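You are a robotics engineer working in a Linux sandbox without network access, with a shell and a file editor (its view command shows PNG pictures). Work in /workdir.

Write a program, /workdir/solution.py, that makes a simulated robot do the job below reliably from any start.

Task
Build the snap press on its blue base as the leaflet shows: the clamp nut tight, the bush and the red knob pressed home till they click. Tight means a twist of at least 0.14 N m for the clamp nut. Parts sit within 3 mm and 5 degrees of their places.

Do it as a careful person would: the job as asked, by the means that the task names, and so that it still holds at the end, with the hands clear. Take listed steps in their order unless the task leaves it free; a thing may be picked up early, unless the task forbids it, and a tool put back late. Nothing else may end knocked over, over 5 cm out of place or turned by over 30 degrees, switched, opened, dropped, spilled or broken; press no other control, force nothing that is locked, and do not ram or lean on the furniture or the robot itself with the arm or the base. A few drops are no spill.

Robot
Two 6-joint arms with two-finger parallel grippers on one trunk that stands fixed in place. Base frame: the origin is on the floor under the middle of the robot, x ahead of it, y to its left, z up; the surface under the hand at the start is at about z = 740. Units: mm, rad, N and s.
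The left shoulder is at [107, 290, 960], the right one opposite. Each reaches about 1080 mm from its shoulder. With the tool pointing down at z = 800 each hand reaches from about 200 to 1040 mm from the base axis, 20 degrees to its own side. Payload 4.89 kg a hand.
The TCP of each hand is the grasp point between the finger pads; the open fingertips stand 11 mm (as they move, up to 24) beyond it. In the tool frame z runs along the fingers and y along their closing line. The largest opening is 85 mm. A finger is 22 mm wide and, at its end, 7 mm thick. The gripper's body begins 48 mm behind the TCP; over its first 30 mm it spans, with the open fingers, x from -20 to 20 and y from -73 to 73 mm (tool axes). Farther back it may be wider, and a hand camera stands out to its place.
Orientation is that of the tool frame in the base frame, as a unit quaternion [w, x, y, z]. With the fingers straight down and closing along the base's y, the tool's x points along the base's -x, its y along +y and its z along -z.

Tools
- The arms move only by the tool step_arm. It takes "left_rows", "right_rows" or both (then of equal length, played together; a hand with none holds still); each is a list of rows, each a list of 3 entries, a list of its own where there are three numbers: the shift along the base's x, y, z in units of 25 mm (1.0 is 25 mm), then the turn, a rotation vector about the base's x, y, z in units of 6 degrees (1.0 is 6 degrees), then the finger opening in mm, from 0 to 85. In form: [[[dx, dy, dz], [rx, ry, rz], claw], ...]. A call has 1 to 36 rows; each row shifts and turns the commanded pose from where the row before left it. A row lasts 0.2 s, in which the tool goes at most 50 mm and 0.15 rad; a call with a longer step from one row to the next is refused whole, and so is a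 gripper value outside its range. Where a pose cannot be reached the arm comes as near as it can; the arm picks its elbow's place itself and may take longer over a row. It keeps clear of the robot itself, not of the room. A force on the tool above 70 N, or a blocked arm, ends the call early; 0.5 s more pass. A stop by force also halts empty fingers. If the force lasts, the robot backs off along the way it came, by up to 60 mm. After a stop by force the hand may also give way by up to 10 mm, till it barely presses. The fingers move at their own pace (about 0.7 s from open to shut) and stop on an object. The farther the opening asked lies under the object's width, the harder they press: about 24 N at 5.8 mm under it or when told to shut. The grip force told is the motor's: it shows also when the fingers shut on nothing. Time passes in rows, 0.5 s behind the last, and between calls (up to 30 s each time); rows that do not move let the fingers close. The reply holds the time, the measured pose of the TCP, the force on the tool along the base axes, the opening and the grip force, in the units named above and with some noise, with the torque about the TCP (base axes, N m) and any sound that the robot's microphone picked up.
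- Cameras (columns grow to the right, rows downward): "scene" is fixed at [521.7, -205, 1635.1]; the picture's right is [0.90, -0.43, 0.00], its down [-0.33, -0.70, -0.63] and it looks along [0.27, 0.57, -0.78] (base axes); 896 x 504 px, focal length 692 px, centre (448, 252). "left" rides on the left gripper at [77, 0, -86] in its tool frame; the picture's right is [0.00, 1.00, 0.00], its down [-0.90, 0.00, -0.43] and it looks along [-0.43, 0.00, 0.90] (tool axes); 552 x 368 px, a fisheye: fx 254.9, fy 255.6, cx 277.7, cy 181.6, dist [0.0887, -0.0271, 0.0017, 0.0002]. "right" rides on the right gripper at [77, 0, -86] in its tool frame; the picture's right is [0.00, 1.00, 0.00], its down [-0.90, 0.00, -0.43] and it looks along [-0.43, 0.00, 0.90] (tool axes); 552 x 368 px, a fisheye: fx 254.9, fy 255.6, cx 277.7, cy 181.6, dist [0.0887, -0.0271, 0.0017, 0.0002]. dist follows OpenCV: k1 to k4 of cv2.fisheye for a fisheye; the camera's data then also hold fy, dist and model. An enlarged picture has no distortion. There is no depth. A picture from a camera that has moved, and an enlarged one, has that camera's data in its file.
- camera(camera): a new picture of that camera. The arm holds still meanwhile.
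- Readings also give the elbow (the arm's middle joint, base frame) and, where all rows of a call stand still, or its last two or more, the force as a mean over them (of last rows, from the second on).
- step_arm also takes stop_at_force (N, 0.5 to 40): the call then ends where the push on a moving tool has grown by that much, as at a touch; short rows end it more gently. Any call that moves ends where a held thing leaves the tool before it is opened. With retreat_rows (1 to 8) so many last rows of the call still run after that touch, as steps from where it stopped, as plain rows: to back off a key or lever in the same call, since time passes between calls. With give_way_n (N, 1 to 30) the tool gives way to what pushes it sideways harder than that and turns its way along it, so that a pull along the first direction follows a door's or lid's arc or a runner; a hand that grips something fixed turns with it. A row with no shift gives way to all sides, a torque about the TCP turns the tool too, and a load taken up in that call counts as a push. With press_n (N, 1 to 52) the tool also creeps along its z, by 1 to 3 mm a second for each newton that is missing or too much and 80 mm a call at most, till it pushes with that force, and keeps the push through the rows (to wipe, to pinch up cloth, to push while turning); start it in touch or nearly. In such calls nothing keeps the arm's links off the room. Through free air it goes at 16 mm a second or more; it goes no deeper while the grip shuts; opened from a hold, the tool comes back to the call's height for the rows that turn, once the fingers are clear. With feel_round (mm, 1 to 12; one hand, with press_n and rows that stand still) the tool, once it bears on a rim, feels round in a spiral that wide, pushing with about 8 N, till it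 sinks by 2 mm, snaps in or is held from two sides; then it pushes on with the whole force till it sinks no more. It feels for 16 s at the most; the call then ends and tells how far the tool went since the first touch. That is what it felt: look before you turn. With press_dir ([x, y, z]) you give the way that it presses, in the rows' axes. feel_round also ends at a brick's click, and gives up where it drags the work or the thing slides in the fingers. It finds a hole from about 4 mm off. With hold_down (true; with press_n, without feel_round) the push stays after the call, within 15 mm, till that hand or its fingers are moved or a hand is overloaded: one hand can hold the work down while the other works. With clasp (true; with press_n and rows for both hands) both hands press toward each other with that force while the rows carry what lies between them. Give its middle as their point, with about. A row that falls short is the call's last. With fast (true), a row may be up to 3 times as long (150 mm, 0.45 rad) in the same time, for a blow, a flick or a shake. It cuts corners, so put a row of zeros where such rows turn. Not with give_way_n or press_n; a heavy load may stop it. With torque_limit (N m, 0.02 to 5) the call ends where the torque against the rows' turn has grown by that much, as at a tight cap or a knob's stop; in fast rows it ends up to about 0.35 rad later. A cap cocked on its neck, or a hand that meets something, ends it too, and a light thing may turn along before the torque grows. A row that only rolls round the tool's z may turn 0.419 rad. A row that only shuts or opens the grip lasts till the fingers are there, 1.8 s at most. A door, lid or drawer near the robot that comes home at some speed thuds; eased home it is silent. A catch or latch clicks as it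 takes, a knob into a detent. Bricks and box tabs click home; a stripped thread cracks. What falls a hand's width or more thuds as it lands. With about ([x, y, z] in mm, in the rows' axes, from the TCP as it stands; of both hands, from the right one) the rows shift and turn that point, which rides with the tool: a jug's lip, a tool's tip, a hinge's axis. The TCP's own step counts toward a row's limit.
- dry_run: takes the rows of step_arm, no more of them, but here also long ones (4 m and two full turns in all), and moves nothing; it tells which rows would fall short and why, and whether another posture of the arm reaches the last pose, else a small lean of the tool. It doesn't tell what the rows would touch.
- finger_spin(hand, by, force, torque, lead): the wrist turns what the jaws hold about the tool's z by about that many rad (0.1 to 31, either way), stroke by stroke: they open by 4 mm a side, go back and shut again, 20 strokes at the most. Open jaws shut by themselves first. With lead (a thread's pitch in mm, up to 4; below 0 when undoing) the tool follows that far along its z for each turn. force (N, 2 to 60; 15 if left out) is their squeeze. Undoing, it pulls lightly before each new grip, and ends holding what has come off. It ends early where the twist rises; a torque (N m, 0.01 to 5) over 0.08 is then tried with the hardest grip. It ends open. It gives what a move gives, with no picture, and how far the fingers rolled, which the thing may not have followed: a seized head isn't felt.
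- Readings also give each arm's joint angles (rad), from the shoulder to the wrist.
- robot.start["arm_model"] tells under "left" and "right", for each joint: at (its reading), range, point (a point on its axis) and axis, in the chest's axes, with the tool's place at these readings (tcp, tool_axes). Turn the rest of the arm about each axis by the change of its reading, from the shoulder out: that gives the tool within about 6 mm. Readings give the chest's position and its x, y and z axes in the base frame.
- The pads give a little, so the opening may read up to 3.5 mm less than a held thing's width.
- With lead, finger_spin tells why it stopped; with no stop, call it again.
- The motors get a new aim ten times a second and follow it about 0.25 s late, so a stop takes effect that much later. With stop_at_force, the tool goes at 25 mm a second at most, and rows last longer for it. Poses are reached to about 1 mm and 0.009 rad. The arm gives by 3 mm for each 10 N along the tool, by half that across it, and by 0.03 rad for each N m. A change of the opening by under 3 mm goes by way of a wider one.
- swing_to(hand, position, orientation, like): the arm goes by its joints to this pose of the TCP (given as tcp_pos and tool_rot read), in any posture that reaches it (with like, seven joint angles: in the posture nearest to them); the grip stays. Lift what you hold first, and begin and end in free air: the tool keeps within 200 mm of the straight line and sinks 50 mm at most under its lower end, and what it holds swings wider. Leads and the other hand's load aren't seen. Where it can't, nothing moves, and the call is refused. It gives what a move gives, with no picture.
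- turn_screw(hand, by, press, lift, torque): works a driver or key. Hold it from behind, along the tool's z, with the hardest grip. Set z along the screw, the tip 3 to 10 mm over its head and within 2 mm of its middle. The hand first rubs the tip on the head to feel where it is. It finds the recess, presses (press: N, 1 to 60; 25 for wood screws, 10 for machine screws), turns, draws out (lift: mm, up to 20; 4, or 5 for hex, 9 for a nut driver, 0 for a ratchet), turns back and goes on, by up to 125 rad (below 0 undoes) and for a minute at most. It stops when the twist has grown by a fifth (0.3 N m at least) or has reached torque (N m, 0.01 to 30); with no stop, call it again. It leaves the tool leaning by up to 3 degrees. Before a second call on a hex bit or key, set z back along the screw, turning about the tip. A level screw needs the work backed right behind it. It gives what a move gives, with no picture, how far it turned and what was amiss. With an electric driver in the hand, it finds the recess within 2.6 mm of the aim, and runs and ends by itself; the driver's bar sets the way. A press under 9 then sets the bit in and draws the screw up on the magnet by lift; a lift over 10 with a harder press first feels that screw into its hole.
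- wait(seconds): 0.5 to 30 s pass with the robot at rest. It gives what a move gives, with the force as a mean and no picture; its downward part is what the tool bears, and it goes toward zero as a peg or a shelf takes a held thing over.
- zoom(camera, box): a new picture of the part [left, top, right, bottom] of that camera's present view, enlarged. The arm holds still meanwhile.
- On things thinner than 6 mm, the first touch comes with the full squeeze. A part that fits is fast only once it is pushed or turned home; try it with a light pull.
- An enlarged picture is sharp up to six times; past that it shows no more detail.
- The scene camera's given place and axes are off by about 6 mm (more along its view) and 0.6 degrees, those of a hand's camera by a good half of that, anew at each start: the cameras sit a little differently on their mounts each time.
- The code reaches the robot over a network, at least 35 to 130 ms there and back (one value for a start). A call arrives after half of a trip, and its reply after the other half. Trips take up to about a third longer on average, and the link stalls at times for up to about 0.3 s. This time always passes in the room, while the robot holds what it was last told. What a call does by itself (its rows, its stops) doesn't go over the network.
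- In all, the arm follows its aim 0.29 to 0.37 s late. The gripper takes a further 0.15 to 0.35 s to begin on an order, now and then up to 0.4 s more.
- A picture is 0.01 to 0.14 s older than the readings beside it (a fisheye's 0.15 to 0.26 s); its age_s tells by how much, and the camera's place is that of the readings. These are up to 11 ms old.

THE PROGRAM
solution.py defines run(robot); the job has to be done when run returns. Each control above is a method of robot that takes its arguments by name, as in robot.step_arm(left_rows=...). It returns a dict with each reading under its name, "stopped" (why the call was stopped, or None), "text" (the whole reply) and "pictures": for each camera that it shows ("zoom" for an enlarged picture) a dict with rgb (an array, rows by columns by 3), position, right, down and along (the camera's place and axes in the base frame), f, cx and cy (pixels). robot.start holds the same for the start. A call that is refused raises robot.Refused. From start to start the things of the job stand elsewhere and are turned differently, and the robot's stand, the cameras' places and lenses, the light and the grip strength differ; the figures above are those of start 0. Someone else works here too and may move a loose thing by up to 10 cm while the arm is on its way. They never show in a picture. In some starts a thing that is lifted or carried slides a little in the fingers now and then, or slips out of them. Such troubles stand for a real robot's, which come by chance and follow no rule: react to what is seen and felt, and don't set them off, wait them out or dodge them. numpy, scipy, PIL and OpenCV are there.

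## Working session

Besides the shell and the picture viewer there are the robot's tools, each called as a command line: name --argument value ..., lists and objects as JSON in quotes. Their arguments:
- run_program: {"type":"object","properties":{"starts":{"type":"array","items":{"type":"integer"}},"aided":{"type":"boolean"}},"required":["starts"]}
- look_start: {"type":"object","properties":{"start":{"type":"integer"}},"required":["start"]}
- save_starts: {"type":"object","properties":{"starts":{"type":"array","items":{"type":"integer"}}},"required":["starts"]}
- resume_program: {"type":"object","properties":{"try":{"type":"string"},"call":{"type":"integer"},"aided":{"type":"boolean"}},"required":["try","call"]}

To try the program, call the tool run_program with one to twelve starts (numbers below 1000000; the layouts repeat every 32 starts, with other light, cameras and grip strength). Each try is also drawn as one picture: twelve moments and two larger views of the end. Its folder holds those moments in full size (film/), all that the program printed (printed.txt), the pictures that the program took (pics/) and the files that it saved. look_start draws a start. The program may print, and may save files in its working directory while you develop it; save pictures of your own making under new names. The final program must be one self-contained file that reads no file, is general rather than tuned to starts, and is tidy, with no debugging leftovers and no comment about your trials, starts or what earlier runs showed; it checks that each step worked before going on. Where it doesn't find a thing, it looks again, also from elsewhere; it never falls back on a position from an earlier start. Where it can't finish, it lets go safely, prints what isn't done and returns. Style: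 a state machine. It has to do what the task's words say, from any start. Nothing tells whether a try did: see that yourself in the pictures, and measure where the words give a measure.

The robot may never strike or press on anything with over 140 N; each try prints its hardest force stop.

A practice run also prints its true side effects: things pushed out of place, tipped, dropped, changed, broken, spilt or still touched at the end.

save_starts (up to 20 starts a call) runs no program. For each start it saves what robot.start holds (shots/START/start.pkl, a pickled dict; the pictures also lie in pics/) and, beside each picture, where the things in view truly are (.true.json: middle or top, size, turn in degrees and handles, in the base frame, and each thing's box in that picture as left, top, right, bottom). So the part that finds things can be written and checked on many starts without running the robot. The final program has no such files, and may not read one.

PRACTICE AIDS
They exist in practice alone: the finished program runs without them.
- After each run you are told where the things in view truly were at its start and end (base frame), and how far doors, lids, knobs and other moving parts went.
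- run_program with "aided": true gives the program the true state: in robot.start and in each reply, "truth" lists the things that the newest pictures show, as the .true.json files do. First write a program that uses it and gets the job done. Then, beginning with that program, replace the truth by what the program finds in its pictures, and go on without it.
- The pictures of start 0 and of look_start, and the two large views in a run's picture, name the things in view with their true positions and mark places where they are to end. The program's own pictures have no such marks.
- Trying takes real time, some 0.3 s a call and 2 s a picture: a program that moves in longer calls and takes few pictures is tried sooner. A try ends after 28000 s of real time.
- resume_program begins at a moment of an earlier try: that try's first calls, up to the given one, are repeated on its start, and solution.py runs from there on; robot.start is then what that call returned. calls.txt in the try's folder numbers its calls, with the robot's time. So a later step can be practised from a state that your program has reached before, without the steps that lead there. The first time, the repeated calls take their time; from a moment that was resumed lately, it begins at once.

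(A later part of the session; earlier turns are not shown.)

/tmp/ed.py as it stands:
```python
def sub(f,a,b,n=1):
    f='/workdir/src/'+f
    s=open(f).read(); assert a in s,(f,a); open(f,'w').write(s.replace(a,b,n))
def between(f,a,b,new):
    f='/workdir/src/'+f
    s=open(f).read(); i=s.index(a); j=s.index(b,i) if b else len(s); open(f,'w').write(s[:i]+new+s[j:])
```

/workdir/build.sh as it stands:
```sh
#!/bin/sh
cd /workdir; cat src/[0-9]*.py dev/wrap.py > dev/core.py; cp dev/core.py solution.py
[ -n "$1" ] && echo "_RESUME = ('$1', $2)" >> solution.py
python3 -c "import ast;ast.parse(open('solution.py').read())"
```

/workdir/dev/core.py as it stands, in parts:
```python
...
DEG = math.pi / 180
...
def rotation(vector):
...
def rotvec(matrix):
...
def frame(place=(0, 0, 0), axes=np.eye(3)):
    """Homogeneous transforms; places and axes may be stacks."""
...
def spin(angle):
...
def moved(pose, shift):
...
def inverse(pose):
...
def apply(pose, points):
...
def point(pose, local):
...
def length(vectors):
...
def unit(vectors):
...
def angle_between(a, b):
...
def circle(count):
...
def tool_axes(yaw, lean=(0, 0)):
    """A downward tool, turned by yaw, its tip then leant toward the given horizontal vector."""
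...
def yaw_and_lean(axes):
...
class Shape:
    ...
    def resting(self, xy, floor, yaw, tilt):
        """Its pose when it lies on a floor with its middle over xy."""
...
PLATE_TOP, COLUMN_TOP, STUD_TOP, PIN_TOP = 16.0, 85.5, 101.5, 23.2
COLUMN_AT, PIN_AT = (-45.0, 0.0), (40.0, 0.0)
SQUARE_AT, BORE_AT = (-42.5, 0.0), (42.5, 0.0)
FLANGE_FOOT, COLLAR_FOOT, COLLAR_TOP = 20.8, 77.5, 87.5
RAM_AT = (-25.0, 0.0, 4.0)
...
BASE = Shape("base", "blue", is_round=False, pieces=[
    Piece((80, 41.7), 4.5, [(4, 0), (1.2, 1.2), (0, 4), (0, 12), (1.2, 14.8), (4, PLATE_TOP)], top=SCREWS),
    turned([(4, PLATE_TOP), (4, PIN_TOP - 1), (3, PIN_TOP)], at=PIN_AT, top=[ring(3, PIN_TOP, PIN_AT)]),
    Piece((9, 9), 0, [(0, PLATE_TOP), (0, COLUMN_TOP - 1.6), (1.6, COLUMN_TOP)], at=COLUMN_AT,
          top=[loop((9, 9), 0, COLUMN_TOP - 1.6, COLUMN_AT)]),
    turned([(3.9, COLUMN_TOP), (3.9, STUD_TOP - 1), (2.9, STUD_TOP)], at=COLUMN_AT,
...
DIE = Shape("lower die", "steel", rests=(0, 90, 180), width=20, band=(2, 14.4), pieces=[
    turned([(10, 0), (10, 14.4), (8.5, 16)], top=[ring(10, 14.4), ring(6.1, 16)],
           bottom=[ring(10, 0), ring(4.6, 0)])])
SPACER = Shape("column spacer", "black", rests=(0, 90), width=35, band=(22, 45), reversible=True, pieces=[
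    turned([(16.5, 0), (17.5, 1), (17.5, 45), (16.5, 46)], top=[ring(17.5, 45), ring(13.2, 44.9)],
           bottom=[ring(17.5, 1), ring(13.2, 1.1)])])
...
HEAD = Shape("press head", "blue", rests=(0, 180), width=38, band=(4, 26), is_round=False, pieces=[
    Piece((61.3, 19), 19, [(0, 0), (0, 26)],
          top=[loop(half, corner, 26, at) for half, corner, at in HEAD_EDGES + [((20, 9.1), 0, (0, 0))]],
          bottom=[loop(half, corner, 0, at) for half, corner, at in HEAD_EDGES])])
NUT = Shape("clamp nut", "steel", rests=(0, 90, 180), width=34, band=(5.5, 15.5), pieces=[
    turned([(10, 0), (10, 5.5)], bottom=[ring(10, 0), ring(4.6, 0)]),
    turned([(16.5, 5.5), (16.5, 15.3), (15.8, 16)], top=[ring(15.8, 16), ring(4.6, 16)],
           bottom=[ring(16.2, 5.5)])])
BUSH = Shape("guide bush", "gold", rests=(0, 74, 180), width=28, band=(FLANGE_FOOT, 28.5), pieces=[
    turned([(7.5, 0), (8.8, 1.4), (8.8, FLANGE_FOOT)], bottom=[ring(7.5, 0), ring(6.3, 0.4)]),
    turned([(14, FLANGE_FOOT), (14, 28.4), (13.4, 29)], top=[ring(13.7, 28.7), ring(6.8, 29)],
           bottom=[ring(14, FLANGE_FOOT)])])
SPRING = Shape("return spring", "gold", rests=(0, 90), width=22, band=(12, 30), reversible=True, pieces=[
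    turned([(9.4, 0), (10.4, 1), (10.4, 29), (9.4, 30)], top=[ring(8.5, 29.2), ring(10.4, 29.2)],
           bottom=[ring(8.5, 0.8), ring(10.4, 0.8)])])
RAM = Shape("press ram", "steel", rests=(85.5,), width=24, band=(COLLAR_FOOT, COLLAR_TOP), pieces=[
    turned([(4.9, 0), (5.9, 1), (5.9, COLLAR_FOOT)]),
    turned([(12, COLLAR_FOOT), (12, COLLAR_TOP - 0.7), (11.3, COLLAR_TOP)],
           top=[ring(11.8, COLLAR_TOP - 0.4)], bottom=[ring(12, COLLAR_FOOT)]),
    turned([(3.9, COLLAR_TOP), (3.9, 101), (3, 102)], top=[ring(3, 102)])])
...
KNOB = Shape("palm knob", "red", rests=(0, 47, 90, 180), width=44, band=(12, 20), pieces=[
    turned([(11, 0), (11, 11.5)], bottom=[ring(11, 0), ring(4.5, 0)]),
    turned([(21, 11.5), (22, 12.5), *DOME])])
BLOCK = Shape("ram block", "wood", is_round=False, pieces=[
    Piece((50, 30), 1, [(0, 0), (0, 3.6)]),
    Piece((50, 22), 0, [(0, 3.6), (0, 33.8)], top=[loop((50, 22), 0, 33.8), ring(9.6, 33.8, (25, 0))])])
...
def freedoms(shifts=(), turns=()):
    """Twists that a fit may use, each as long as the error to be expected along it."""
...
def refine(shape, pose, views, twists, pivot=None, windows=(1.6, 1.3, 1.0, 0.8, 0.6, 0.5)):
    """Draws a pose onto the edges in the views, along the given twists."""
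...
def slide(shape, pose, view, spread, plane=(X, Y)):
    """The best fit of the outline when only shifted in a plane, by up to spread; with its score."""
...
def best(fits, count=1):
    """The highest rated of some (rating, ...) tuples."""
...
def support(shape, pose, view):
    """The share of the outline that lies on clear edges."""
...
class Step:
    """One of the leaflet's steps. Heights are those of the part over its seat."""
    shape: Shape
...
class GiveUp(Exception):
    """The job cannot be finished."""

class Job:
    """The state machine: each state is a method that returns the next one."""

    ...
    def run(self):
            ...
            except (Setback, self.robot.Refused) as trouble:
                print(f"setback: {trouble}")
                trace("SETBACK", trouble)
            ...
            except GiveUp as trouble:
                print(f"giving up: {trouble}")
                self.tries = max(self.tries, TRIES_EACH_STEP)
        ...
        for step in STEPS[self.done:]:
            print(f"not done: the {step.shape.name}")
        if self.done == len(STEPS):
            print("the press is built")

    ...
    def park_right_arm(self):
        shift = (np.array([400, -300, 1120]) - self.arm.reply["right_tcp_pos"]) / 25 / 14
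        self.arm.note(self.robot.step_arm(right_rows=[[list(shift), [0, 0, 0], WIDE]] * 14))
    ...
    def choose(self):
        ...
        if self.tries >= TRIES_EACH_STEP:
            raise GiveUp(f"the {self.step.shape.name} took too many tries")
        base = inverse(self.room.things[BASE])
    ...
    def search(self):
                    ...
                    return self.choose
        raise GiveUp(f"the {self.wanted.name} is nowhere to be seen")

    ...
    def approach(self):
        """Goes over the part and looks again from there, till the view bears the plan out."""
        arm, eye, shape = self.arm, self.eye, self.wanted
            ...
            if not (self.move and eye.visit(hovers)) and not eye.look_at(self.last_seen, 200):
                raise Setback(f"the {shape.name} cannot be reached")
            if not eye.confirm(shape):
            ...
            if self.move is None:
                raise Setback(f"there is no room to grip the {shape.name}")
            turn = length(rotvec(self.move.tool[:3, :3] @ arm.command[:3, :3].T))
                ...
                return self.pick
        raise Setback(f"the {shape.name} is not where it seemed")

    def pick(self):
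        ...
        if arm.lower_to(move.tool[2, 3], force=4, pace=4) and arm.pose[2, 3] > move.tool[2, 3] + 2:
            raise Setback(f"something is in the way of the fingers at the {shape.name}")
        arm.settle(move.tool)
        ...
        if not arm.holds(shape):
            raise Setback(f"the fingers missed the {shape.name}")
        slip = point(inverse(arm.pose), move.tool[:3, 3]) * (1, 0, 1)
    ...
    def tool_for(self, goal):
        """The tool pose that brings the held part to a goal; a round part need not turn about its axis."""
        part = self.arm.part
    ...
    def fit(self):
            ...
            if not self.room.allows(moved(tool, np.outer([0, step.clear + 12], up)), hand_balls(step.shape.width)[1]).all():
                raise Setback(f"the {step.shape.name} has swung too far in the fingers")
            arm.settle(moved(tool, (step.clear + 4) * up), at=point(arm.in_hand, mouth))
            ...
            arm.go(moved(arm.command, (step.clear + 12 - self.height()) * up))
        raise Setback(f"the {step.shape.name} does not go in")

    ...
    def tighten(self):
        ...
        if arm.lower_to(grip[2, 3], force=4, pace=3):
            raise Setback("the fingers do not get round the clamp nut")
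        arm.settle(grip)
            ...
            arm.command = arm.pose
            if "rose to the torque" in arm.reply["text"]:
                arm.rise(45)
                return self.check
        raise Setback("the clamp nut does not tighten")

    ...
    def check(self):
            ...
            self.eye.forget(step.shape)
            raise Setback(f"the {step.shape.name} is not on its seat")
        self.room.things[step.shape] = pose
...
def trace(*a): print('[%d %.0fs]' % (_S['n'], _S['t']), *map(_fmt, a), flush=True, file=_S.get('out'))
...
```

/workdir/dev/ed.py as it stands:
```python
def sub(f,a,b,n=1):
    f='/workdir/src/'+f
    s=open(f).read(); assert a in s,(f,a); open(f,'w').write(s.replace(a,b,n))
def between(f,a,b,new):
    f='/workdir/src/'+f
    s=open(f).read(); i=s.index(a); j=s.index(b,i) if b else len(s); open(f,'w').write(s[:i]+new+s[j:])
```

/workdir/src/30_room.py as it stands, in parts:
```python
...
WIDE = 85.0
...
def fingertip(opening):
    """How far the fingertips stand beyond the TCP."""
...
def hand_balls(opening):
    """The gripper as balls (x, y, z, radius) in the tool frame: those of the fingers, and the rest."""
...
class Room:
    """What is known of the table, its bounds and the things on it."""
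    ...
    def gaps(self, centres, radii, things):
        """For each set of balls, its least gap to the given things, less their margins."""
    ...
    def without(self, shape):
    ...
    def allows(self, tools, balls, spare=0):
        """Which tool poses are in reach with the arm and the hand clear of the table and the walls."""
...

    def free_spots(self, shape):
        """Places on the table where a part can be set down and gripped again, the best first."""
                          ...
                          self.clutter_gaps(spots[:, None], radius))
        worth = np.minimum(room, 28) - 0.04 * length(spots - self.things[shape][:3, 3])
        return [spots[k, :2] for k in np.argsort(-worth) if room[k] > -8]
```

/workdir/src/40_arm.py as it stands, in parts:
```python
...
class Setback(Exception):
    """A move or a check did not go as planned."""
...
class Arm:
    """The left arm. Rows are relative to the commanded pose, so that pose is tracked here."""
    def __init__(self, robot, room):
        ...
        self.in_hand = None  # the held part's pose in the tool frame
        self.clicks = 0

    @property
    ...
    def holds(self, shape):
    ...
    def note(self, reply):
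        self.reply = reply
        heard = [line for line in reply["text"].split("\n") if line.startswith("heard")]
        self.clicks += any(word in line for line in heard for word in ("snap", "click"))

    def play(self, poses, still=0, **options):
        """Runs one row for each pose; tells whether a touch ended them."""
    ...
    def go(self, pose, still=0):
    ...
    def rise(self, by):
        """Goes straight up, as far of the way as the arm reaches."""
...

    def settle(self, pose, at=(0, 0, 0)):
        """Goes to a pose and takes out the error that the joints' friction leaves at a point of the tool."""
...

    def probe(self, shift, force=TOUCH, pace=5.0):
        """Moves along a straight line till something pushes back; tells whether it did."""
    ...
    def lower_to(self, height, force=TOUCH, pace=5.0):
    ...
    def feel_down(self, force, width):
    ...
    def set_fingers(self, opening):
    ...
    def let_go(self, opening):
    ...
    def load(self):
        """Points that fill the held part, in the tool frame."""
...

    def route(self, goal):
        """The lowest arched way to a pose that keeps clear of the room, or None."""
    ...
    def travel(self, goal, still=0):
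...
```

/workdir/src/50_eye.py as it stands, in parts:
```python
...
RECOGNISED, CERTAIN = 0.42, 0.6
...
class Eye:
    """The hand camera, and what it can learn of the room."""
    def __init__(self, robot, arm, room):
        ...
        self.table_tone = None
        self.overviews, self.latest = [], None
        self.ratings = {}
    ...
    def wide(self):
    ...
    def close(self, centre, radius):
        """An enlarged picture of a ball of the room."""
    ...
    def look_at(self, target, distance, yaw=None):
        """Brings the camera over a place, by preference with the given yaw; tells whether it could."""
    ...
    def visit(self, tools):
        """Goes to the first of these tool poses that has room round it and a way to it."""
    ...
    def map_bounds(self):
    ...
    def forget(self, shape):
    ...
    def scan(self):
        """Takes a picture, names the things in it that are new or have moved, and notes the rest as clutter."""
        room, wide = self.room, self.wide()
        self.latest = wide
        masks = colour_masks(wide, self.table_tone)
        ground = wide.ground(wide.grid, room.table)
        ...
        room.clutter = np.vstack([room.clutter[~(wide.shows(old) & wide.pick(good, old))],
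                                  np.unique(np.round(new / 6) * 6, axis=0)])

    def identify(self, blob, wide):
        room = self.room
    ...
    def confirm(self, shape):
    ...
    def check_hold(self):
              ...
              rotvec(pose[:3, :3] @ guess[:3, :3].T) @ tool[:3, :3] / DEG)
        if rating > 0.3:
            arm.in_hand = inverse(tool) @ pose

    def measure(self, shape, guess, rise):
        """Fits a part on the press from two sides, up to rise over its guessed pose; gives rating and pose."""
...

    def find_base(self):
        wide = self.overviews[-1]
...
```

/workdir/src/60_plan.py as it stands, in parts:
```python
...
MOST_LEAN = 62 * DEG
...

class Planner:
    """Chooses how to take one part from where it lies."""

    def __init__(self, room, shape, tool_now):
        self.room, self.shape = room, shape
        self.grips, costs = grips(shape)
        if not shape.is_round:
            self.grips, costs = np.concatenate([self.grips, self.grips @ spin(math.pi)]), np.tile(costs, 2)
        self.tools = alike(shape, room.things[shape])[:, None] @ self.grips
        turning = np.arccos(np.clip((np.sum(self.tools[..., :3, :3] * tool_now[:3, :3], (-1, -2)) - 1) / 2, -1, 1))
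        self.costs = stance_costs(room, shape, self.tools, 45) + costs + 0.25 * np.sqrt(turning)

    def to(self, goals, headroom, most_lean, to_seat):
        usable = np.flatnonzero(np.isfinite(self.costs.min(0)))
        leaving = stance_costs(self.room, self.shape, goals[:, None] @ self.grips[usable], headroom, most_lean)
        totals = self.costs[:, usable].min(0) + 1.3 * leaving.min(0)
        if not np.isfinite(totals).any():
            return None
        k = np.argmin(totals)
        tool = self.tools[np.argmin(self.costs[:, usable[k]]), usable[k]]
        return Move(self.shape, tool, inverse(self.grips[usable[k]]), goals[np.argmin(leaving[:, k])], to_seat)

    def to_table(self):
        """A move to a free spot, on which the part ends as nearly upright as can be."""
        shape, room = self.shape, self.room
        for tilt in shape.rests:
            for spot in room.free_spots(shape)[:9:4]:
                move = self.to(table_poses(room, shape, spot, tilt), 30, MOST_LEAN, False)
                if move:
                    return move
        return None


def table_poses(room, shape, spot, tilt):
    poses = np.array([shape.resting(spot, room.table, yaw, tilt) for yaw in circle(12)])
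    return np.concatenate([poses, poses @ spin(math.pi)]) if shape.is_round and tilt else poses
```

```bash
cd /workdir/dev; python3 - <<'E'
from ed import *
# ---- arm
sub('40_arm.py','''        self.clicks = 0
''','''        self.clicks = 0      # snap fits heard to take, less those heard to let go
''')
sub('40_arm.py','''        heard = [line for line in reply["text"].split("\\n") if line.startswith("heard")]
        self.clicks += any(word in line for line in heard for word in ("snap", "click"))
''','''        heard = " ".join(line for line in reply["text"].split("\\n") if line.startswith("heard"))
        self.clicks = max(self.clicks + heard.count("snap") + heard.count("click") - heard.count("pop"), 0)
''')
between('40_arm.py','    def settle(','    def probe(','''    def settle(self, pose, at=(0, 0, 0), counted=(1, 1, 1)):
        """Goes to a pose and takes out the error that the joints' friction leaves at a point of the tool."""
        self.go(pose, still=1)
        for _ in range(4):
            error = (point(pose, at) - point(self.pose, at)) * counted
            if length(error) < 0.45:
                break
            self.go(moved(self.command, 0.6 * error))

''')
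sub('40_arm.py','''    def route(self, goal):''','''    def lift_clear(self, up=Z):
        """Lifts the held part till it is out of whatever it stands in or on."""
        heights = np.arange(0, 110, 2.0)
        swept = apply(moved(self.pose, np.outer(heights, up)), self.load())
        caught = self.room.gaps(swept, 0, self.room.without(self.held)) < 1
        if self.probe(max(heights[caught].max(initial=0) + 10, 30) * up, force=14):
            raise Setback(f"the {self.held.name} is caught on something")

    def route(self, goal):''')
# ---- planner
between('60_plan.py','class Planner:',None,'''class Planner:
    """Chooses how to take one part from where it lies or, once it is held, where to leave it."""

    def __init__(self, room, shape, arm):
        self.room, self.shape = room, shape
        if arm.held:
            self.pose, self.grips = arm.part, inverse(arm.in_hand)[None]
            self.tools, self.costs = arm.command[None, None], np.zeros((1, 1))
            return
        self.pose, (self.grips, costs) = room.things[shape], grips(shape)
        if not shape.is_round:
            self.grips, costs = np.concatenate([self.grips, self.grips @ spin(math.pi)]), np.tile(costs, 2)
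        self.tools = alike(shape, self.pose)[:, None] @ self.grips
        likeness = np.sum(self.tools[..., :3, :3] * arm.command[:3, :3], (-1, -2))
        turning = np.arccos(np.clip((likeness - 1) / 2, -1, 1))
        self.costs = stance_costs(room, shape, self.tools, 45) + costs + 0.25 * np.sqrt(turning)

    def to(self, goals, headroom, most_lean, to_seat):
        usable = np.flatnonzero(np.isfinite(self.costs.min(0)))
        leaving = stance_costs(self.room, self.shape, goals[:, None] @ self.grips[usable], headroom, most_lean)
        totals = self.costs[:, usable].min(0) + 1.3 * leaving.min(0)
        if not np.isfinite(totals).any():
            return None
        k = np.argmin(totals)
        tool = self.tools[np.argmin(self.costs[:, usable[k]]), usable[k]]
        return Move(self.shape, tool, inverse(self.grips[usable[k]]), goals[np.argmin(leaving[:, k])], to_seat)

    def to_table(self):
        """A move to a free spot, on which the part ends as nearly upright as can be."""
        shape, room = self.shape, self.room
        spots = room.free_spots(shape, self.pose[:3, 3])[:9:4]
        for tilt in shape.rests:
            for spot in spots:
                poses = np.array([shape.resting(spot, room.table, yaw, tilt) for yaw in circle(12)])
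                if shape.is_round and tilt:
                    poses = np.concatenate([poses, poses @ spin(math.pi)])
                move = self.to(poses, 30, MOST_LEAN, False)
                if move:
                    return move
        return None


''')
sub('30_room.py','def free_spots(self, shape):','def free_spots(self, shape, near):')
sub('30_room.py','length(spots - self.things[shape][:3, 3])','length(spots - near)')
# ---- eye
sub('50_eye.py','''        if rating > 0.3:
            arm.in_hand = inverse(tool) @ pose
''','''        shift, sight = point(pose, pad) - point(guess, pad), unit(point(guess, pad) - view.eye)
        sideways = shift - (shift @ sight) * sight
        swung = angle_between(pose[:3, 2], guess[:3, 2]) > (0 if shape.reach > 45 else 3 * DEG)
        if length(sideways) < 0.8 and length(shift) < 3.2:  # one picture tells depth less well than the grip did
            pose = moved(pose, sideways - shift) if swung else moved(guess, sideways)
        if rating > 0.3:
            arm.in_hand = inverse(tool) @ pose
''')
between('50_eye.py','    def measure(','    def find_base','''    def measure(self, shape, guess, heights=(0,)):
        """Fits a part on the press from two sides, at some heights over its guessed pose; gives rating and pose."""
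        views, centre = [], point(guess, shape.middle + np.mean(heights) * Z)
        yaw = yaw_and_lean(self.arm.command[:3, :3])[0]
        for turn in (0, -math.copysign(1.7, yaw)):
            if self.look_at(centre, 190, yaw + turn):
                views.append(self.close(centre, shape.reach + np.ptp(heights) / 2 + 12))
        if not views:
            raise Setback("the press cannot be looked at")
        twists = freedoms([3 * X, 3 * Y, 3 * Z], [0.03 * X, 0.03 * Y] + [0.03 * Z] * (not shape.is_round))
        tries = [slide(shape, moved(guess, height * guess[:3, 2]), views[0], 3) for height in heights]
        poses = [refine(shape, pose, views, twists) for pose in [guess] + [pose for _, pose in best(tries, 3)]]
        rating, pose = best([(np.mean([support(shape, pose, view) for view in views]), pose) for pose in poses])[0]
        trace("measure", shape, pose, rating, "off", pose[:3, 3] - guess[:3, 3])
        return rating, pose

''')
E
cat > ../src/90_job.py <<'E'
# --------------------------------------------------------------------------- the job

NUT_PITCH, NUT_SNUG, NUT_TIGHT = 1.25, 0.2, 0.3  # mm, N m, N m
PUSHES = (5, 6, 8, 11, 16, 24)
PECKS = [(0, 0)] * 2 + [(r * math.cos(a), r * math.sin(a)) for r in (0.9, 1.7) for a in circle(5) * 2 + r]
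TRIES_EACH_STEP = 12
SURVEY = [(-150, -140), (70, -140), (70, 150), (-150, 140)]
WIDER_SURVEY = [(0, 0), (-120, 0), (110, 0), (0, 200), (0, -200), (-300, 150), (-300, -100), (-100, -330), (120, -330)]


@dataclass
class Step:
    """One of the leaflet's steps. Heights are those of the part over its seat."""
    shape: Shape
    onto: Shape
    seat: tuple       # in the frame of what it goes onto
    clear: float      # the height from which it is let down
    caught: float     # the height under which it is guided, and may be let go
    lean: float       # degrees that the tool may lean
    pecks: int = 0    # light tries before the hand feels round for the way in
    clicks: int = 0   # snap fits that hold once the step is done


HEAD_FOOT = PLATE_TOP + SPACER.height
STEPS = [
    Step(DIE, BASE, (*PIN_AT, PLATE_TOP), clear=PIN_TOP - PLATE_TOP, caught=3, lean=50, pecks=1),
    Step(SPACER, BASE, (*COLUMN_AT, PLATE_TOP), clear=STUD_TOP - PLATE_TOP, caught=30, lean=50, pecks=1),
    Step(HEAD, BASE, (COLUMN_AT[0] - SQUARE_AT[0], 0, HEAD_FOOT), clear=STUD_TOP - HEAD_FOOT, caught=4, lean=40),
    Step(NUT, BASE, (*COLUMN_AT, HEAD_FOOT + HEAD.height), clear=13.5, caught=9.8, lean=40, pecks=1),
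    Step(BUSH, HEAD, (*BORE_AT, HEAD.height - FLANGE_FOOT), clear=FLANGE_FOOT, caught=12, lean=30, pecks=2, clicks=1),
    Step(SPRING, BUSH, (0, 0, BUSH.height), clear=0, caught=2.5, lean=50, pecks=len(PECKS), clicks=1),
    Step(RAM, BUSH, (0, 0, BUSH.height + SPRING.height - COLLAR_FOOT), clear=COLLAR_FOOT, caught=25, lean=60,
         pecks=5, clicks=1),
    Step(KNOB, RAM, (0, 0, COLLAR_TOP), clear=RAM.height - COLLAR_TOP, caught=9, lean=40, pecks=len(PECKS), clicks=2)]


class GiveUp(Exception):
    """The job cannot be finished."""


class Job:
    """The state machine: each state is a method that returns the next one."""

    def __init__(self, robot):
        self.robot = robot
        self.room = Room()
        self.arm = Arm(robot, self.room)
        self.eye = Eye(robot, self.arm, self.room)
        self.mapped = False
        self.done = 0          # steps finished
        self.tries = 0         # setbacks and detours since the job last got further than before
        self.furthest = 0
        self.wanted = None     # the part to be moved next
        self.last_seen = None
        self.move = None
        self.on_press = False  # the step's part was left over its seat and is still to be checked
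        self.nut_tight = False

    @property
    def step(self):
        return STEPS[self.done]

    def seat(self, step):
        things = self.room.things
        return frame(point(things[step.onto], step.seat), things[BASE if step.onto is BASE else HEAD][:3, :3])

    def run(self):
        state = self.park_right_arm
        while state:
            trace("==", state.__name__, self.wanted)
            try:
                state = state()
            except (Setback, self.robot.Refused) as trouble:
                print(f"setback: {trouble}")
                trace("SETBACK", trouble)
                self.tries += 1
                gave_up = state in (self.give_up, self.withdraw)
                state = (self.withdraw if state == self.give_up else None) if gave_up else self.recover
                if self.tries > TRIES_EACH_STEP and not gave_up:
                    state = self.give_up
            except GiveUp as trouble:
                print(f"giving up: {trouble}")
                state = self.give_up
        for step in STEPS[self.done:]:
            print(f"not done: the {step.shape.name}")
        if self.done == len(STEPS):
            print("the press is built")

    # ---- getting to know the room

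    def park_right_arm(self):
        shift = (np.array([400, -300, 1120]) - self.arm.reply["right_tcp_pos"]) / 25 / 14
        self.arm.note(self.robot.step_arm(right_rows=[[list(shift), [0, 0, 0], WIDE]] * 14))
        return self.map_room

    def map_room(self):
        self.eye.overviews = []
        aside = 45 * ((self.tries + 1) % 3 - 1)
        for ahead in (450, 680 + aside):
            self.arm.go(frame([ahead, 290 - abs(aside), 1090], tool_axes(aside * DEG / 3)), still=2)
            self.eye.overviews.append(self.eye.wide())
        self.eye.map_bounds()
        self.eye.find_base()
        self.eye.calibrate()
        return self.survey

    def survey(self):
        for offset in SURVEY:
            if self.eye.look_at(self.room.things[BASE][:3, 3] + (*offset, 0), 290, yaw=0):
                self.eye.overviews.append(self.eye.scan())
        self.eye.map_bounds()
        trace(self.room.front, self.room.walls[0][0][0], self.room.walls[1][0][0], self.room.walls[1][1][0], self.room.things[BASE])
        self.mapped, self.tries = True, 0
        return self.choose

    # ---- fetching a part

    def choose(self):
        """Takes up the step's part, unless another one lies in its way on the base."""
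        if self.done == len(STEPS):
            return self.withdraw
        if self.tries > TRIES_EACH_STEP:
            raise GiveUp(f"the {self.step.shape.name} took too many tries")
        base, in_the_way = inverse(self.room.things[BASE]), []
        for shape, pose in self.room.things.items():
            x, y, z = point(base @ pose, shape.middle)
            if shape not in (*self.room.fixed, self.step.shape, BLOCK) and abs(x) < 85 and abs(y) < 45:
                in_the_way += [shape] * bool(HEAD not in self.room.fixed or z > HEAD_FOOT)
        self.wanted = (in_the_way + [self.step.shape])[0]
        return self.approach if self.wanted in self.room.things else self.search

    def search(self):
        middle = self.room.things[BASE][:3, 3]
        places = [middle + (*offset, 0) for offset in SURVEY + WIDER_SURVEY]
        if self.last_seen is not None:
            last = np.array([*self.last_seen[:2], self.room.table])
            places = [last] + sorted(places, key=lambda place: length(place - last))
        if self.wanted is RAM and BLOCK in self.room.things:
            places.insert(0, point(self.room.things[BLOCK], (*RAM_AT[:2], 40)))
        for yaw in (0, -1.6, 1.6):
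            for place in places:
                if self.eye.look_at(place, 290, yaw):
                    self.eye.scan()
                if self.wanted in self.room.things:
                    return self.choose
        raise GiveUp(f"the {self.wanted.name} is nowhere to be seen")

    def plan(self):
        shape, step = self.wanted, self.step
        planner, move = Planner(self.room, shape, self.arm), None
        if shape is step.shape:
            move = planner.to(alike(shape, self.seat(step)), step.clear + 12, step.lean * DEG, True)
        move = move or planner.to_table()
        if move: trace("plan", move.shape, "pick", move.tool, "goal", move.goal, move.to_seat, "place", move.goal @ inverse(move.in_hand))
        return move

    def approach(self):
        """Goes over the part and looks again from there, till the view bears the plan out."""
        arm, eye, shape = self.arm, self.eye, self.wanted
        arm.opening = WIDE
        self.move = self.plan()
        for _ in range(4):
            self.last_seen = point(self.room.things[shape], shape.middle)
            hovers = self.move and moved(self.move.tool, np.outer([45, 60, 80, 105, 135], Z))
            if not (self.move and eye.visit(hovers)) and not eye.look_at(self.last_seen, 200):
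                raise Setback(f"the {shape.name} cannot be reached")
            if not eye.confirm(shape):
                eye.forget(shape)
            eye.scan()
            if shape not in self.room.things:
                self.tries += 1
                return self.choose
            self.move = self.plan()
            if self.move is None:
                raise Setback(f"there is no room to grip the {shape.name}")
            turn = length(rotvec(self.move.tool[:3, :3] @ arm.command[:3, :3].T))
            if turn < 0.3 and length((self.move.tool - arm.command)[:2, 3]) < 15:
                return self.pick
        raise Setback(f"the {shape.name} is not where it seemed")

    def pick(self):
        arm, move, shape = self.arm, self.move, self.wanted
        arm.opening = shape.width + PLAY
        over = arm.command[2, 3] - move.tool[2, 3]
        arm.go(moved(move.tool, over * Z))
        arm.settle(moved(move.tool, max(over - 10, 35) * Z), counted=(1, 1, 0))
        if arm.lower_to(move.tool[2, 3], force=4, pace=4) and arm.pose[2, 3] > move.tool[2, 3] + 2:
            raise Setback(f"something is in the way of the fingers at the {shape.name}")
        arm.settle(move.tool)
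        arm.set_fingers(0)
        if not arm.holds(shape):
            raise Setback(f"the fingers missed the {shape.name}")
        aside = point(inverse(arm.pose), move.tool[:3, 3]) * (1, 0, 1)
        arm.held, arm.in_hand = shape, moved(move.in_hand, aside)
        del self.room.things[shape]
        arm.lift_clear()
        return self.fit if move.to_seat else self.set_down

    # ---- bringing it to its place

    def tool_for(self, goal):
        """The tool pose that brings the held part to a goal; a round part need not turn about its axis."""
        part = self.arm.part
        if self.arm.held.is_round:
            swing = np.cross(part[:3, 2], goal[:3, 2])
            goal = frame(goal[:3, 3], rotation(unit(swing) * angle_between(part[:3, 2], goal[:3, 2])) @ part[:3, :3])
        return goal @ inverse(self.arm.in_hand)

    def release(self):
        arm, shape = self.arm, self.arm.held
        self.room.things[shape] = arm.part
        self.last_seen = point(arm.part, shape.middle)
        arm.let_go(shape.width + PLAY)
        arm.rise(45)

    def set_down(self):
        arm, goal, shape = self.arm, self.move.goal, self.arm.held
        arm.travel(moved(goal, 25 * Z) @ inverse(arm.in_hand), still=1)
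        self.eye.check_hold()
        tool = self.tool_for(goal)
        if not self.room.allows(tool, np.vstack(hand_balls(shape.width))):
            tool = moved(arm.command, -25 * Z)
        arm.go(moved(tool, 12 * Z))
        arm.lower_to(tool[2, 3] - 4, pace=1.5)
        self.release()
        self.room.things[shape] = goal
        self.tries += 1
        return self.choose

    def fit(self):
        """Lines the part up over its seat and lets it down; where it catches, tries round about."""
        arm, step, goal = self.arm, self.step, self.move.goal
        up, mouth = goal[:3, 2], (*SQUARE_AT, 0) if step.shape is HEAD else (0, 0, 0)
        arm.travel(moved(goal, (step.clear + 12) * up) @ inverse(arm.in_hand), still=1)
        self.on_press = True
        for attempt, peck in enumerate(PECKS[:step.pecks + 4]):
            self.eye.check_hold()
            tool = moved(self.tool_for(goal), (*peck, 0))
            ends = moved(tool, np.outer([0, step.clear + 12], up))
            if not self.room.allows(ends, hand_balls(step.shape.width)[1]).all():
                raise Setback(f"the {step.shape.name} has swung too far in the fingers")
            start = min(self.height(), step.clear + 4) if attempt else step.clear + 4
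            arm.settle(moved(tool, start * up), at=point(arm.in_hand, mouth), counted=(1, 1, 0))
            arm.probe(-(start + 3) * up, force=5, pace=2)
            trace("lowered", self.height(), point(arm.part, mouth) - point(goal, mouth))
            if self.height() > step.caught and attempt >= step.pecks:
                arm.feel_down(8, 3 + attempt - step.pecks)
                trace("felt", self.height(), point(arm.part, mouth) - point(goal, mouth))
            if self.height() <= step.caught:
                self.release()
                return self.check
            arm.go(moved(arm.command, 6 * up), still=1)
        raise Setback(f"the {step.shape.name} does not go in")

    def height(self):
        return self.arm.part[2, 3] - self.move.goal[2, 3]

    # ---- making it fast, and checking it

    def examine(self, step, heights=(0,)):
        """Measures a step's part on the press; gives its height over its seat, or None if it is not in line."""
        seat = self.seat(step)
        self.arm.opening = WIDE
        rating, pose = self.eye.measure(step.shape, seat, heights)
        if rating < RECOGNISED:
            self.eye.forget(step.shape)
            return None
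        self.room.things[step.shape] = pose
        *aside, height = point(inverse(seat), pose[:3, 3])
        in_line = length(np.array(aside)) < 2.6 and angle_between(pose[:3, 2], seat[:3, 2]) < 4.5 * DEG
        return height if in_line else None

    def check(self):
        step = self.step
        height = self.examine(step, np.arange(-18 * (step.shape is RAM), step.caught + 3, 1.5))
        if height is not None and height < step.caught + 3:
            if step.shape is NUT and not (self.nut_tight and height < 2.5):
                return self.tighten
            if self.arm.clicks < step.clicks:
                return self.press_home
            if abs(height) < 3.3:
                return self.accept
        self.on_press = False
        raise Setback(f"the {step.shape.name} is not on its seat")

    def accept(self):
        self.room.fixed.add(self.step.shape)
        if self.step.shape is NUT:
            rating, pose = self.eye.measure(HEAD, self.room.things[HEAD])
            if rating > RECOGNISED:
                self.room.things[HEAD] = pose
        self.done, self.last_seen, self.on_press = self.done + 1, None, False
        if self.done > self.furthest:
            self.furthest, self.tries = self.done, 0
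        return self.choose

    def stand_over(self, place, opening):
        """Brings the upright tool's fingertips to a place over the press."""
        arm = self.arm
        arm.opening = opening
        tools = np.array([frame(place + fingertip(opening) * Z, tool_axes(yaw)) for yaw in (0, 1, -1, 2, -2)])
        tool = tools[np.argmax(self.room.allows(tools, hand_balls(opening)[1], spare=5))]
        arm.travel(tool)
        arm.settle(tool, counted=(1, 1, 0))
        return tool

    def spin_nut(self, by, torque):
        """Turns the nut on; tells whether the twist rose to the torque."""
        self.arm.note(self.robot.finger_spin(hand="left", by=by, force=15, torque=torque, lead=NUT_PITCH))
        self.arm.command = self.arm.pose
        return "rose to the torque" in self.arm.reply["text"]

    def tighten(self):
        arm, self.nut_tight = self.arm, False
        foot = np.array([*self.seat(self.step)[:2, 3], self.room.things[NUT][2, 3]])
        tool = self.stand_over(foot + (NUT.height + 14) * Z, NUT.width + PLAY)
        grip = frame(foot + (3.5 + fingertip(NUT.width)) * Z, tool[:3, :3])
        if arm.lower_to(grip[2, 3], force=4, pace=3):
            raise Setback("the fingers do not get round the clamp nut")
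        arm.settle(grip)
        if not any(self.spin_nut(16, NUT_SNUG) for _ in range(3)):
            raise Setback("the clamp nut does not tighten")
        self.spin_nut(1.5, NUT_TIGHT)
        self.nut_tight, self.tries = True, self.tries + 1
        arm.rise(45)
        return self.check

    def press_home(self):
        """Pushes on the topmost part, gently at first, till all snap fits under it have clicked."""
        arm, step = self.arm, self.step
        top = point(self.room.things[step.shape], step.shape.height * Z)
        tool = self.stand_over(top + 12 * Z, 0)
        for force in PUSHES:
            arm.probe(-(step.caught + 25) * Z, force=force, pace=1.5)
            arm.go(tool)
            if arm.clicks >= step.clicks:
                return self.check
        raise Setback(f"the {step.shape.name} does not click home")

    # ---- when something has gone wrong

    def free_hand(self):
        """Opens an empty hand and lifts it; a part that it has lost is to be looked for below."""
        arm = self.arm
        if arm.held:
            self.last_seen = point(arm.part, arm.held.middle)
        arm.let_go(min(max(arm.gap, arm.opening) + PLAY / 2, WIDE))
        arm.rise(45)

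    def put_aside(self):
        """Plans where the held part can be set down; tells whether there is such a place."""
        arm = self.arm
        self.on_press = False
        arm.lift_clear()
        self.eye.check_hold()
        self.move = Planner(self.room, arm.held, arm).to_table()
        return self.move is not None

    def recover(self):
        arm = self.arm
        if not self.mapped:
            return self.map_room
        if arm.held and arm.holds(arm.held):
            if not self.put_aside():
                raise GiveUp(f"there is no place for the {arm.held.name}")
            return self.set_down
        self.free_hand()
        return self.check if self.on_press else self.review

    def review(self):
        """Takes back the last step if its part has been knocked off its seat."""
        if self.done and STEPS[self.done - 1].shape in (DIE, SPRING, RAM):
            last = STEPS[self.done - 1]
            height = self.examine(last)
            if height is None or abs(height) > 3.3:
                self.room.fixed.discard(last.shape)
                self.done -= 1
                return self.review
        return self.choose

    def give_up(self):
        """Leaves whatever is held on the table."""
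        arm = self.arm
        if arm.held and arm.holds(arm.held) and self.put_aside():
            self.set_down()
        return self.withdraw

    def withdraw(self):
        arm = self.arm
        if arm.held and arm.holds(arm.held):
            arm.lower_to(self.room.table)
        self.free_hand()
        arm.opening = WIDE
        if self.mapped:
            arm.travel(frame([self.room.things[BASE][0, 3] - 180, 280, 1060], tool_axes(0)))
        return None


def run(robot):
    Job(robot).run()
E
python3 - <<'E'
from ed import *
sub('50_eye.py','''        self.latest = wide
''','')
sub('50_eye.py','self.overviews, self.latest = [], None','self.overviews = []')
sub('50_eye.py','''                                  np.unique(np.round(new / 6) * 6, axis=0)])
''','''                                  np.unique(np.round(new / 6) * 6, axis=0)])
        return wide
''')
sub('50_eye.py','"""Takes a picture, names the things in it that are new or have moved, and notes the rest as clutter."""','"""Takes a picture, names the things in it that are new or have moved, notes the rest as clutter."""')
E
../build.sh; cat > /workdir/dev/sum.sh <<'E'
#!/bin/sh
# compact view of a trace
for d in "$@"; do echo "#### $d"; grep -E "SETBACK|heard|gone|lowered|felt|TRUTH|== (recover|search|set_down|press_home|review|give_up)" /workdir/runs/$d/trace.txt | sed -E 's/step_arm \[[^]]*\] F \[[^]]*\]//; s/stopped in row [0-9]+ \(left hand\)://; s/ +/ /g' | cut -c1-330; done
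E
chmod +x sum.sh
```

```text
(no output)
```

run_program --starts '[1,2,5,14]' --aided true

```text
start 1: the program ran to its end; ended at 910 s after 461 calls; force stops 0; side effects: none; picture: runs/024_start1/film.png
truly, at the start (base frame, mm): lower die middle [483.0, 404.0, 748.0], turned 88.0 degrees; column spacer middle [523.0, 340.0, 763.0], turned 39.0 degrees; press head middle [512.0, 211.0, 753.0], turned -66.0 degrees; return spring middle [674.0, 544.0, 755.0], turned -174.0 degrees; press ram middle [734.0, 492.0, 795.0], turned -102.0 degrees; clamp nut middle [610.0, 194.0, 748.0], turned -128.0 degrees; guide bush middle [780.0, 240.0, 754.0], turned -132.0 degrees; palm knob middle [589.0, 417.0, 755.0], turned -20.0 degrees; form neck middle [622.0, 32.0, 759.0], turned -90.0 degrees; form slice middle [568.0, -53.0, 750.0], turned -97.0 degrees; form slice middle [672.0, -53.0, 750.0], turned -90.0 degrees; form slice middle [567.0, -173.0, 750.0], turned -91.0 degrees; neck disc middle [732.0, 32.0, 744.0], turned -90.0 degrees; form slice middle [678.0, -173.0, 750.0], turned -84.0 degrees
truly, at the end (base frame, mm): lower die middle [677.0, 347.0, 764.0], turned 103.0 degrees; column spacer middle [676.0, 262.0, 779.0], turned -7.0 degrees; press head middle [677.0, 305.0, 815.0], turned -90.0 degrees; return spring middle [674.0, 544.0, 755.0], turned -174.0 degrees; press ram middle [734.0, 492.0, 795.0], turned -102.0 degrees; clamp nut middle [677.0, 262.0, 836.0], turned -142.0 degrees; guide bush middle [736.0, 147.0, 754.0], turned -165.0 degrees; palm knob middle [589.0, 417.0, 755.0], turned -20.0 degrees; column collar middle [557.0, -268.0, 745.0], turned -90.0 degrees; form neck middle [622.0, 32.0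, 759.0], turned -90.0 degrees; form slice middle [567.0, -173.0, 750.0], turned -91.0 degrees
setback: the guide bush left the fingers
giving up: the guide bush took too many tries
not done: the guide bush
not done: the return spring
not done: the press ram
not done: the palm knob
real 923 cpu 73

start 2: the program ran to its end; ended at 717 s after 319 calls; force stops 0; side effects: none; picture: runs/024_start2/film.png
truly, at the start (base frame, mm): lower die middle [624.0, 161.0, 748.0], turned 122.0 degrees; column spacer middle [898.0, 176.0, 763.0], turned -86.0 degrees; press head middle [597.0, 284.0, 753.0], turned 86.0 degrees; return spring middle [676.0, 409.0, 755.0], turned -165.0 degrees; press ram middle [812.0, 507.0, 795.0], turned -83.0 degrees; clamp nut middle [872.0, 364.0, 748.0], turned 138.0 degrees; guide bush middle [658.0, 540.0, 754.0], turned -166.0 degrees; palm knob middle [886.0, 274.0, 755.0], turned 38.0 degrees; form slice middle [668.0, -3.0, 750.0], turned -97.0 degrees; form slice middle [667.0, -123.0, 750.0], turned -91.0 degrees; form neck middle [722.0, 82.0, 759.0], turned -90.0 degrees; form slice middle [772.0, -3.0, 750.0], turned -90.0 degrees; column collar middle [657.0, -218.0, 745.0], turned -90.0 degrees; form slice middle [778.0, -123.0, 750.0], turned -84.0 degrees; neck disc middle [832.0, 82.0, 744.0], turned -90.0 degrees; form slice middle [886.0, -3.0, 750.0], turned -83.0 degrees
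truly, at the end (base frame, mm): lower die middle [777.0, 397.0, 764.0], turned 137.0 degrees; column spacer middle [777.0, 313.0, 779.0], turned -17.0 degrees; press head middle [777.0, 355.0, 814.0], turned -90.0 degrees; return spring middle [778.0, 399.0, 851.0], turned -119.0 degrees; press ram middle [777.0, 398.0, 839.0], turned 68.0 degrees; clamp nut middle [777.0, 312.0, 836.0], turned 138.0 degrees; guide bush middle [777.0, 397.0, 821.0], turned 150.0 degrees; palm knob middle [777.0, 399.0, 891.0], turned 94.0 degrees; form neck middle [722.0, 82.0, 759.0], turned -90.0 degrees; form slice middle [668.0, -3.0, 750.0], turned -97.0 degrees; neck disc middle [832.0, 82.0, 744.0], turned -90.0 degrees
the press is built
real 750 cpu 79

start 5: the program ran to its end; ended at 260 s after 162 calls; force stops 0; side effects: none; picture: runs/024_start5/film.png
truly, at the start (base frame, mm): lower die middle [639.0, 474.0, 748.0], turned -163.0 degrees; column spacer middle [665.0, 288.0, 763.0], turned 2.0 degrees; press head middle [736.0, 412.0, 753.0], turned 175.0 degrees; return spring middle [779.0, 168.0, 755.0], turned 108.0 degrees; press ram middle [865.0, 449.0, 795.0], turned -82.0 degrees; clamp nut middle [643.0, 226.0, 748.0], turned -43.0 degrees; guide bush middle [798.0, 276.0, 770.0], turned 1.0 degrees; palm knob middle [782.0, 512.0, 755.0], turned -132.0 degrees; form slice middle [718.0, -53.0, 750.0], turned -97.0 degrees
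truly, at the end (base frame, mm): lower die middle [827.0, 347.0, 764.0], turned 134.0 degrees; column spacer middle [828.0, 262.0, 779.0], turned -43.0 degrees; press head middle [736.0, 412.0, 753.0], turned 175.0 degrees; return spring middle [779.0, 168.0, 755.0], turned 108.0 degrees; press ram middle [865.0, 449.0, 795.0], turned -82.0 degrees; clamp nut middle [643.0, 226.0, 748.0], turned -43.0 degrees; guide bush middle [798.0, 276.0, 770.0], turned 1.0 degrees; palm knob middle [782.0, 512.0, 755.0], turned -132.0 degrees; form neck middle [772.0, 32.0, 759.0], turned -90.0 degrees; ram block middle [889.0, 453.0, 757.0], turned 8.0 degrees
setback: there is no room to grip the press head
setback: there is no room to grip the press head
setback: there is no room to grip the press head
setback: there is no room to grip the press head
setback: there is no room to grip the press head
setback: there is no room to grip the press head
setback: there is no room to grip the press head
setback: there is no room to grip the press head
setback: there is no room to grip the press head
setback: there is no room to grip the press head
setback: there is no room to grip the press head
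setback: there is no room to grip the press head
setback: there is no room to grip the press head
not done: the press head
not done: the clamp nut
not done: the guide bush
not done: the return spring
not done: the press ram
not done: the palm knob
real 317 cpu 49

start 14: the program ran to its end; ended at 778 s after 335 calls; force stops 0; side effects: none; picture: runs/024_start14/film.png
truly, at the start (base frame, mm): lower die middle [594.0, 319.0, 748.0], turned 118.0 degrees; column spacer middle [549.0, 231.0, 763.0], turned 56.0 degrees; press head middle [769.0, 239.0, 753.0], turned -86.0 degrees; return spring middle [731.0, 85.0, 755.0], turned -75.0 degrees; press ram middle [672.0, 520.0, 795.0], turned -122.0 degrees; clamp nut middle [651.0, 135.0, 748.0], turned 100.0 degrees; guide bush middle [668.0, 211.0, 752.0], turned -34.0 degrees; palm knob middle [454.0, 236.0, 755.0], turned 129.0 degrees; form neck middle [622.0, 32.0, 759.0], turned -90.0 degrees; form slice middle [568.0, -53.0, 750.0], turned -97.0 degrees; form slice middle [672.0, -53.0, 750.0], turned -90.0 degrees; neck disc middle [732.0, 32.0, 744.0], turned -90.0 degrees; form slice middle [567.0, -173.0, 750.0], turned -91.0 degrees; form slice middle [786.0, -53.0, 750.0], turned -83.0 degrees; form slice middle [678.0, -173.0, 750.0], turned -84.0 degrees; form slice middle [785.0, -173.0, 750.0], turned -92.0 degrees
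truly, at the end (base frame, mm): lower die middle [677.0, 347.0, 764.0], turned 119.0 degrees; column spacer middle [677.0, 262.0, 779.0], turned 102.0 degrees; press head middle [677.0, 305.0, 814.0], turned -90.0 degrees; return spring middle [675.0, 347.0, 851.0], turned -166.0 degrees; press ram middle [677.0, 348.0, 839.0], turned -173.0 degrees; clamp nut middle [677.0, 262.0, 836.0], turned 104.0 degrees; guide bush middle [677.0, 347.0, 821.0], turned 28.0 degrees; palm knob middle [676.0, 349.0, 891.0], turned -156.0 degrees; column collar middle [557.0, -268.0, 745.0], turned -90.0 degrees; form neck middle [622.0, 32.0, 759.0], turned -90.0 degrees; ram block middle [693.0, 508.0, 757.0], turned -33.0 degrees; form slice middle [567.0, -173.0, 750.0], turned -91.0 degrees
setback: the press ram left the fingers
the press is built
real 822 cpu 93
```

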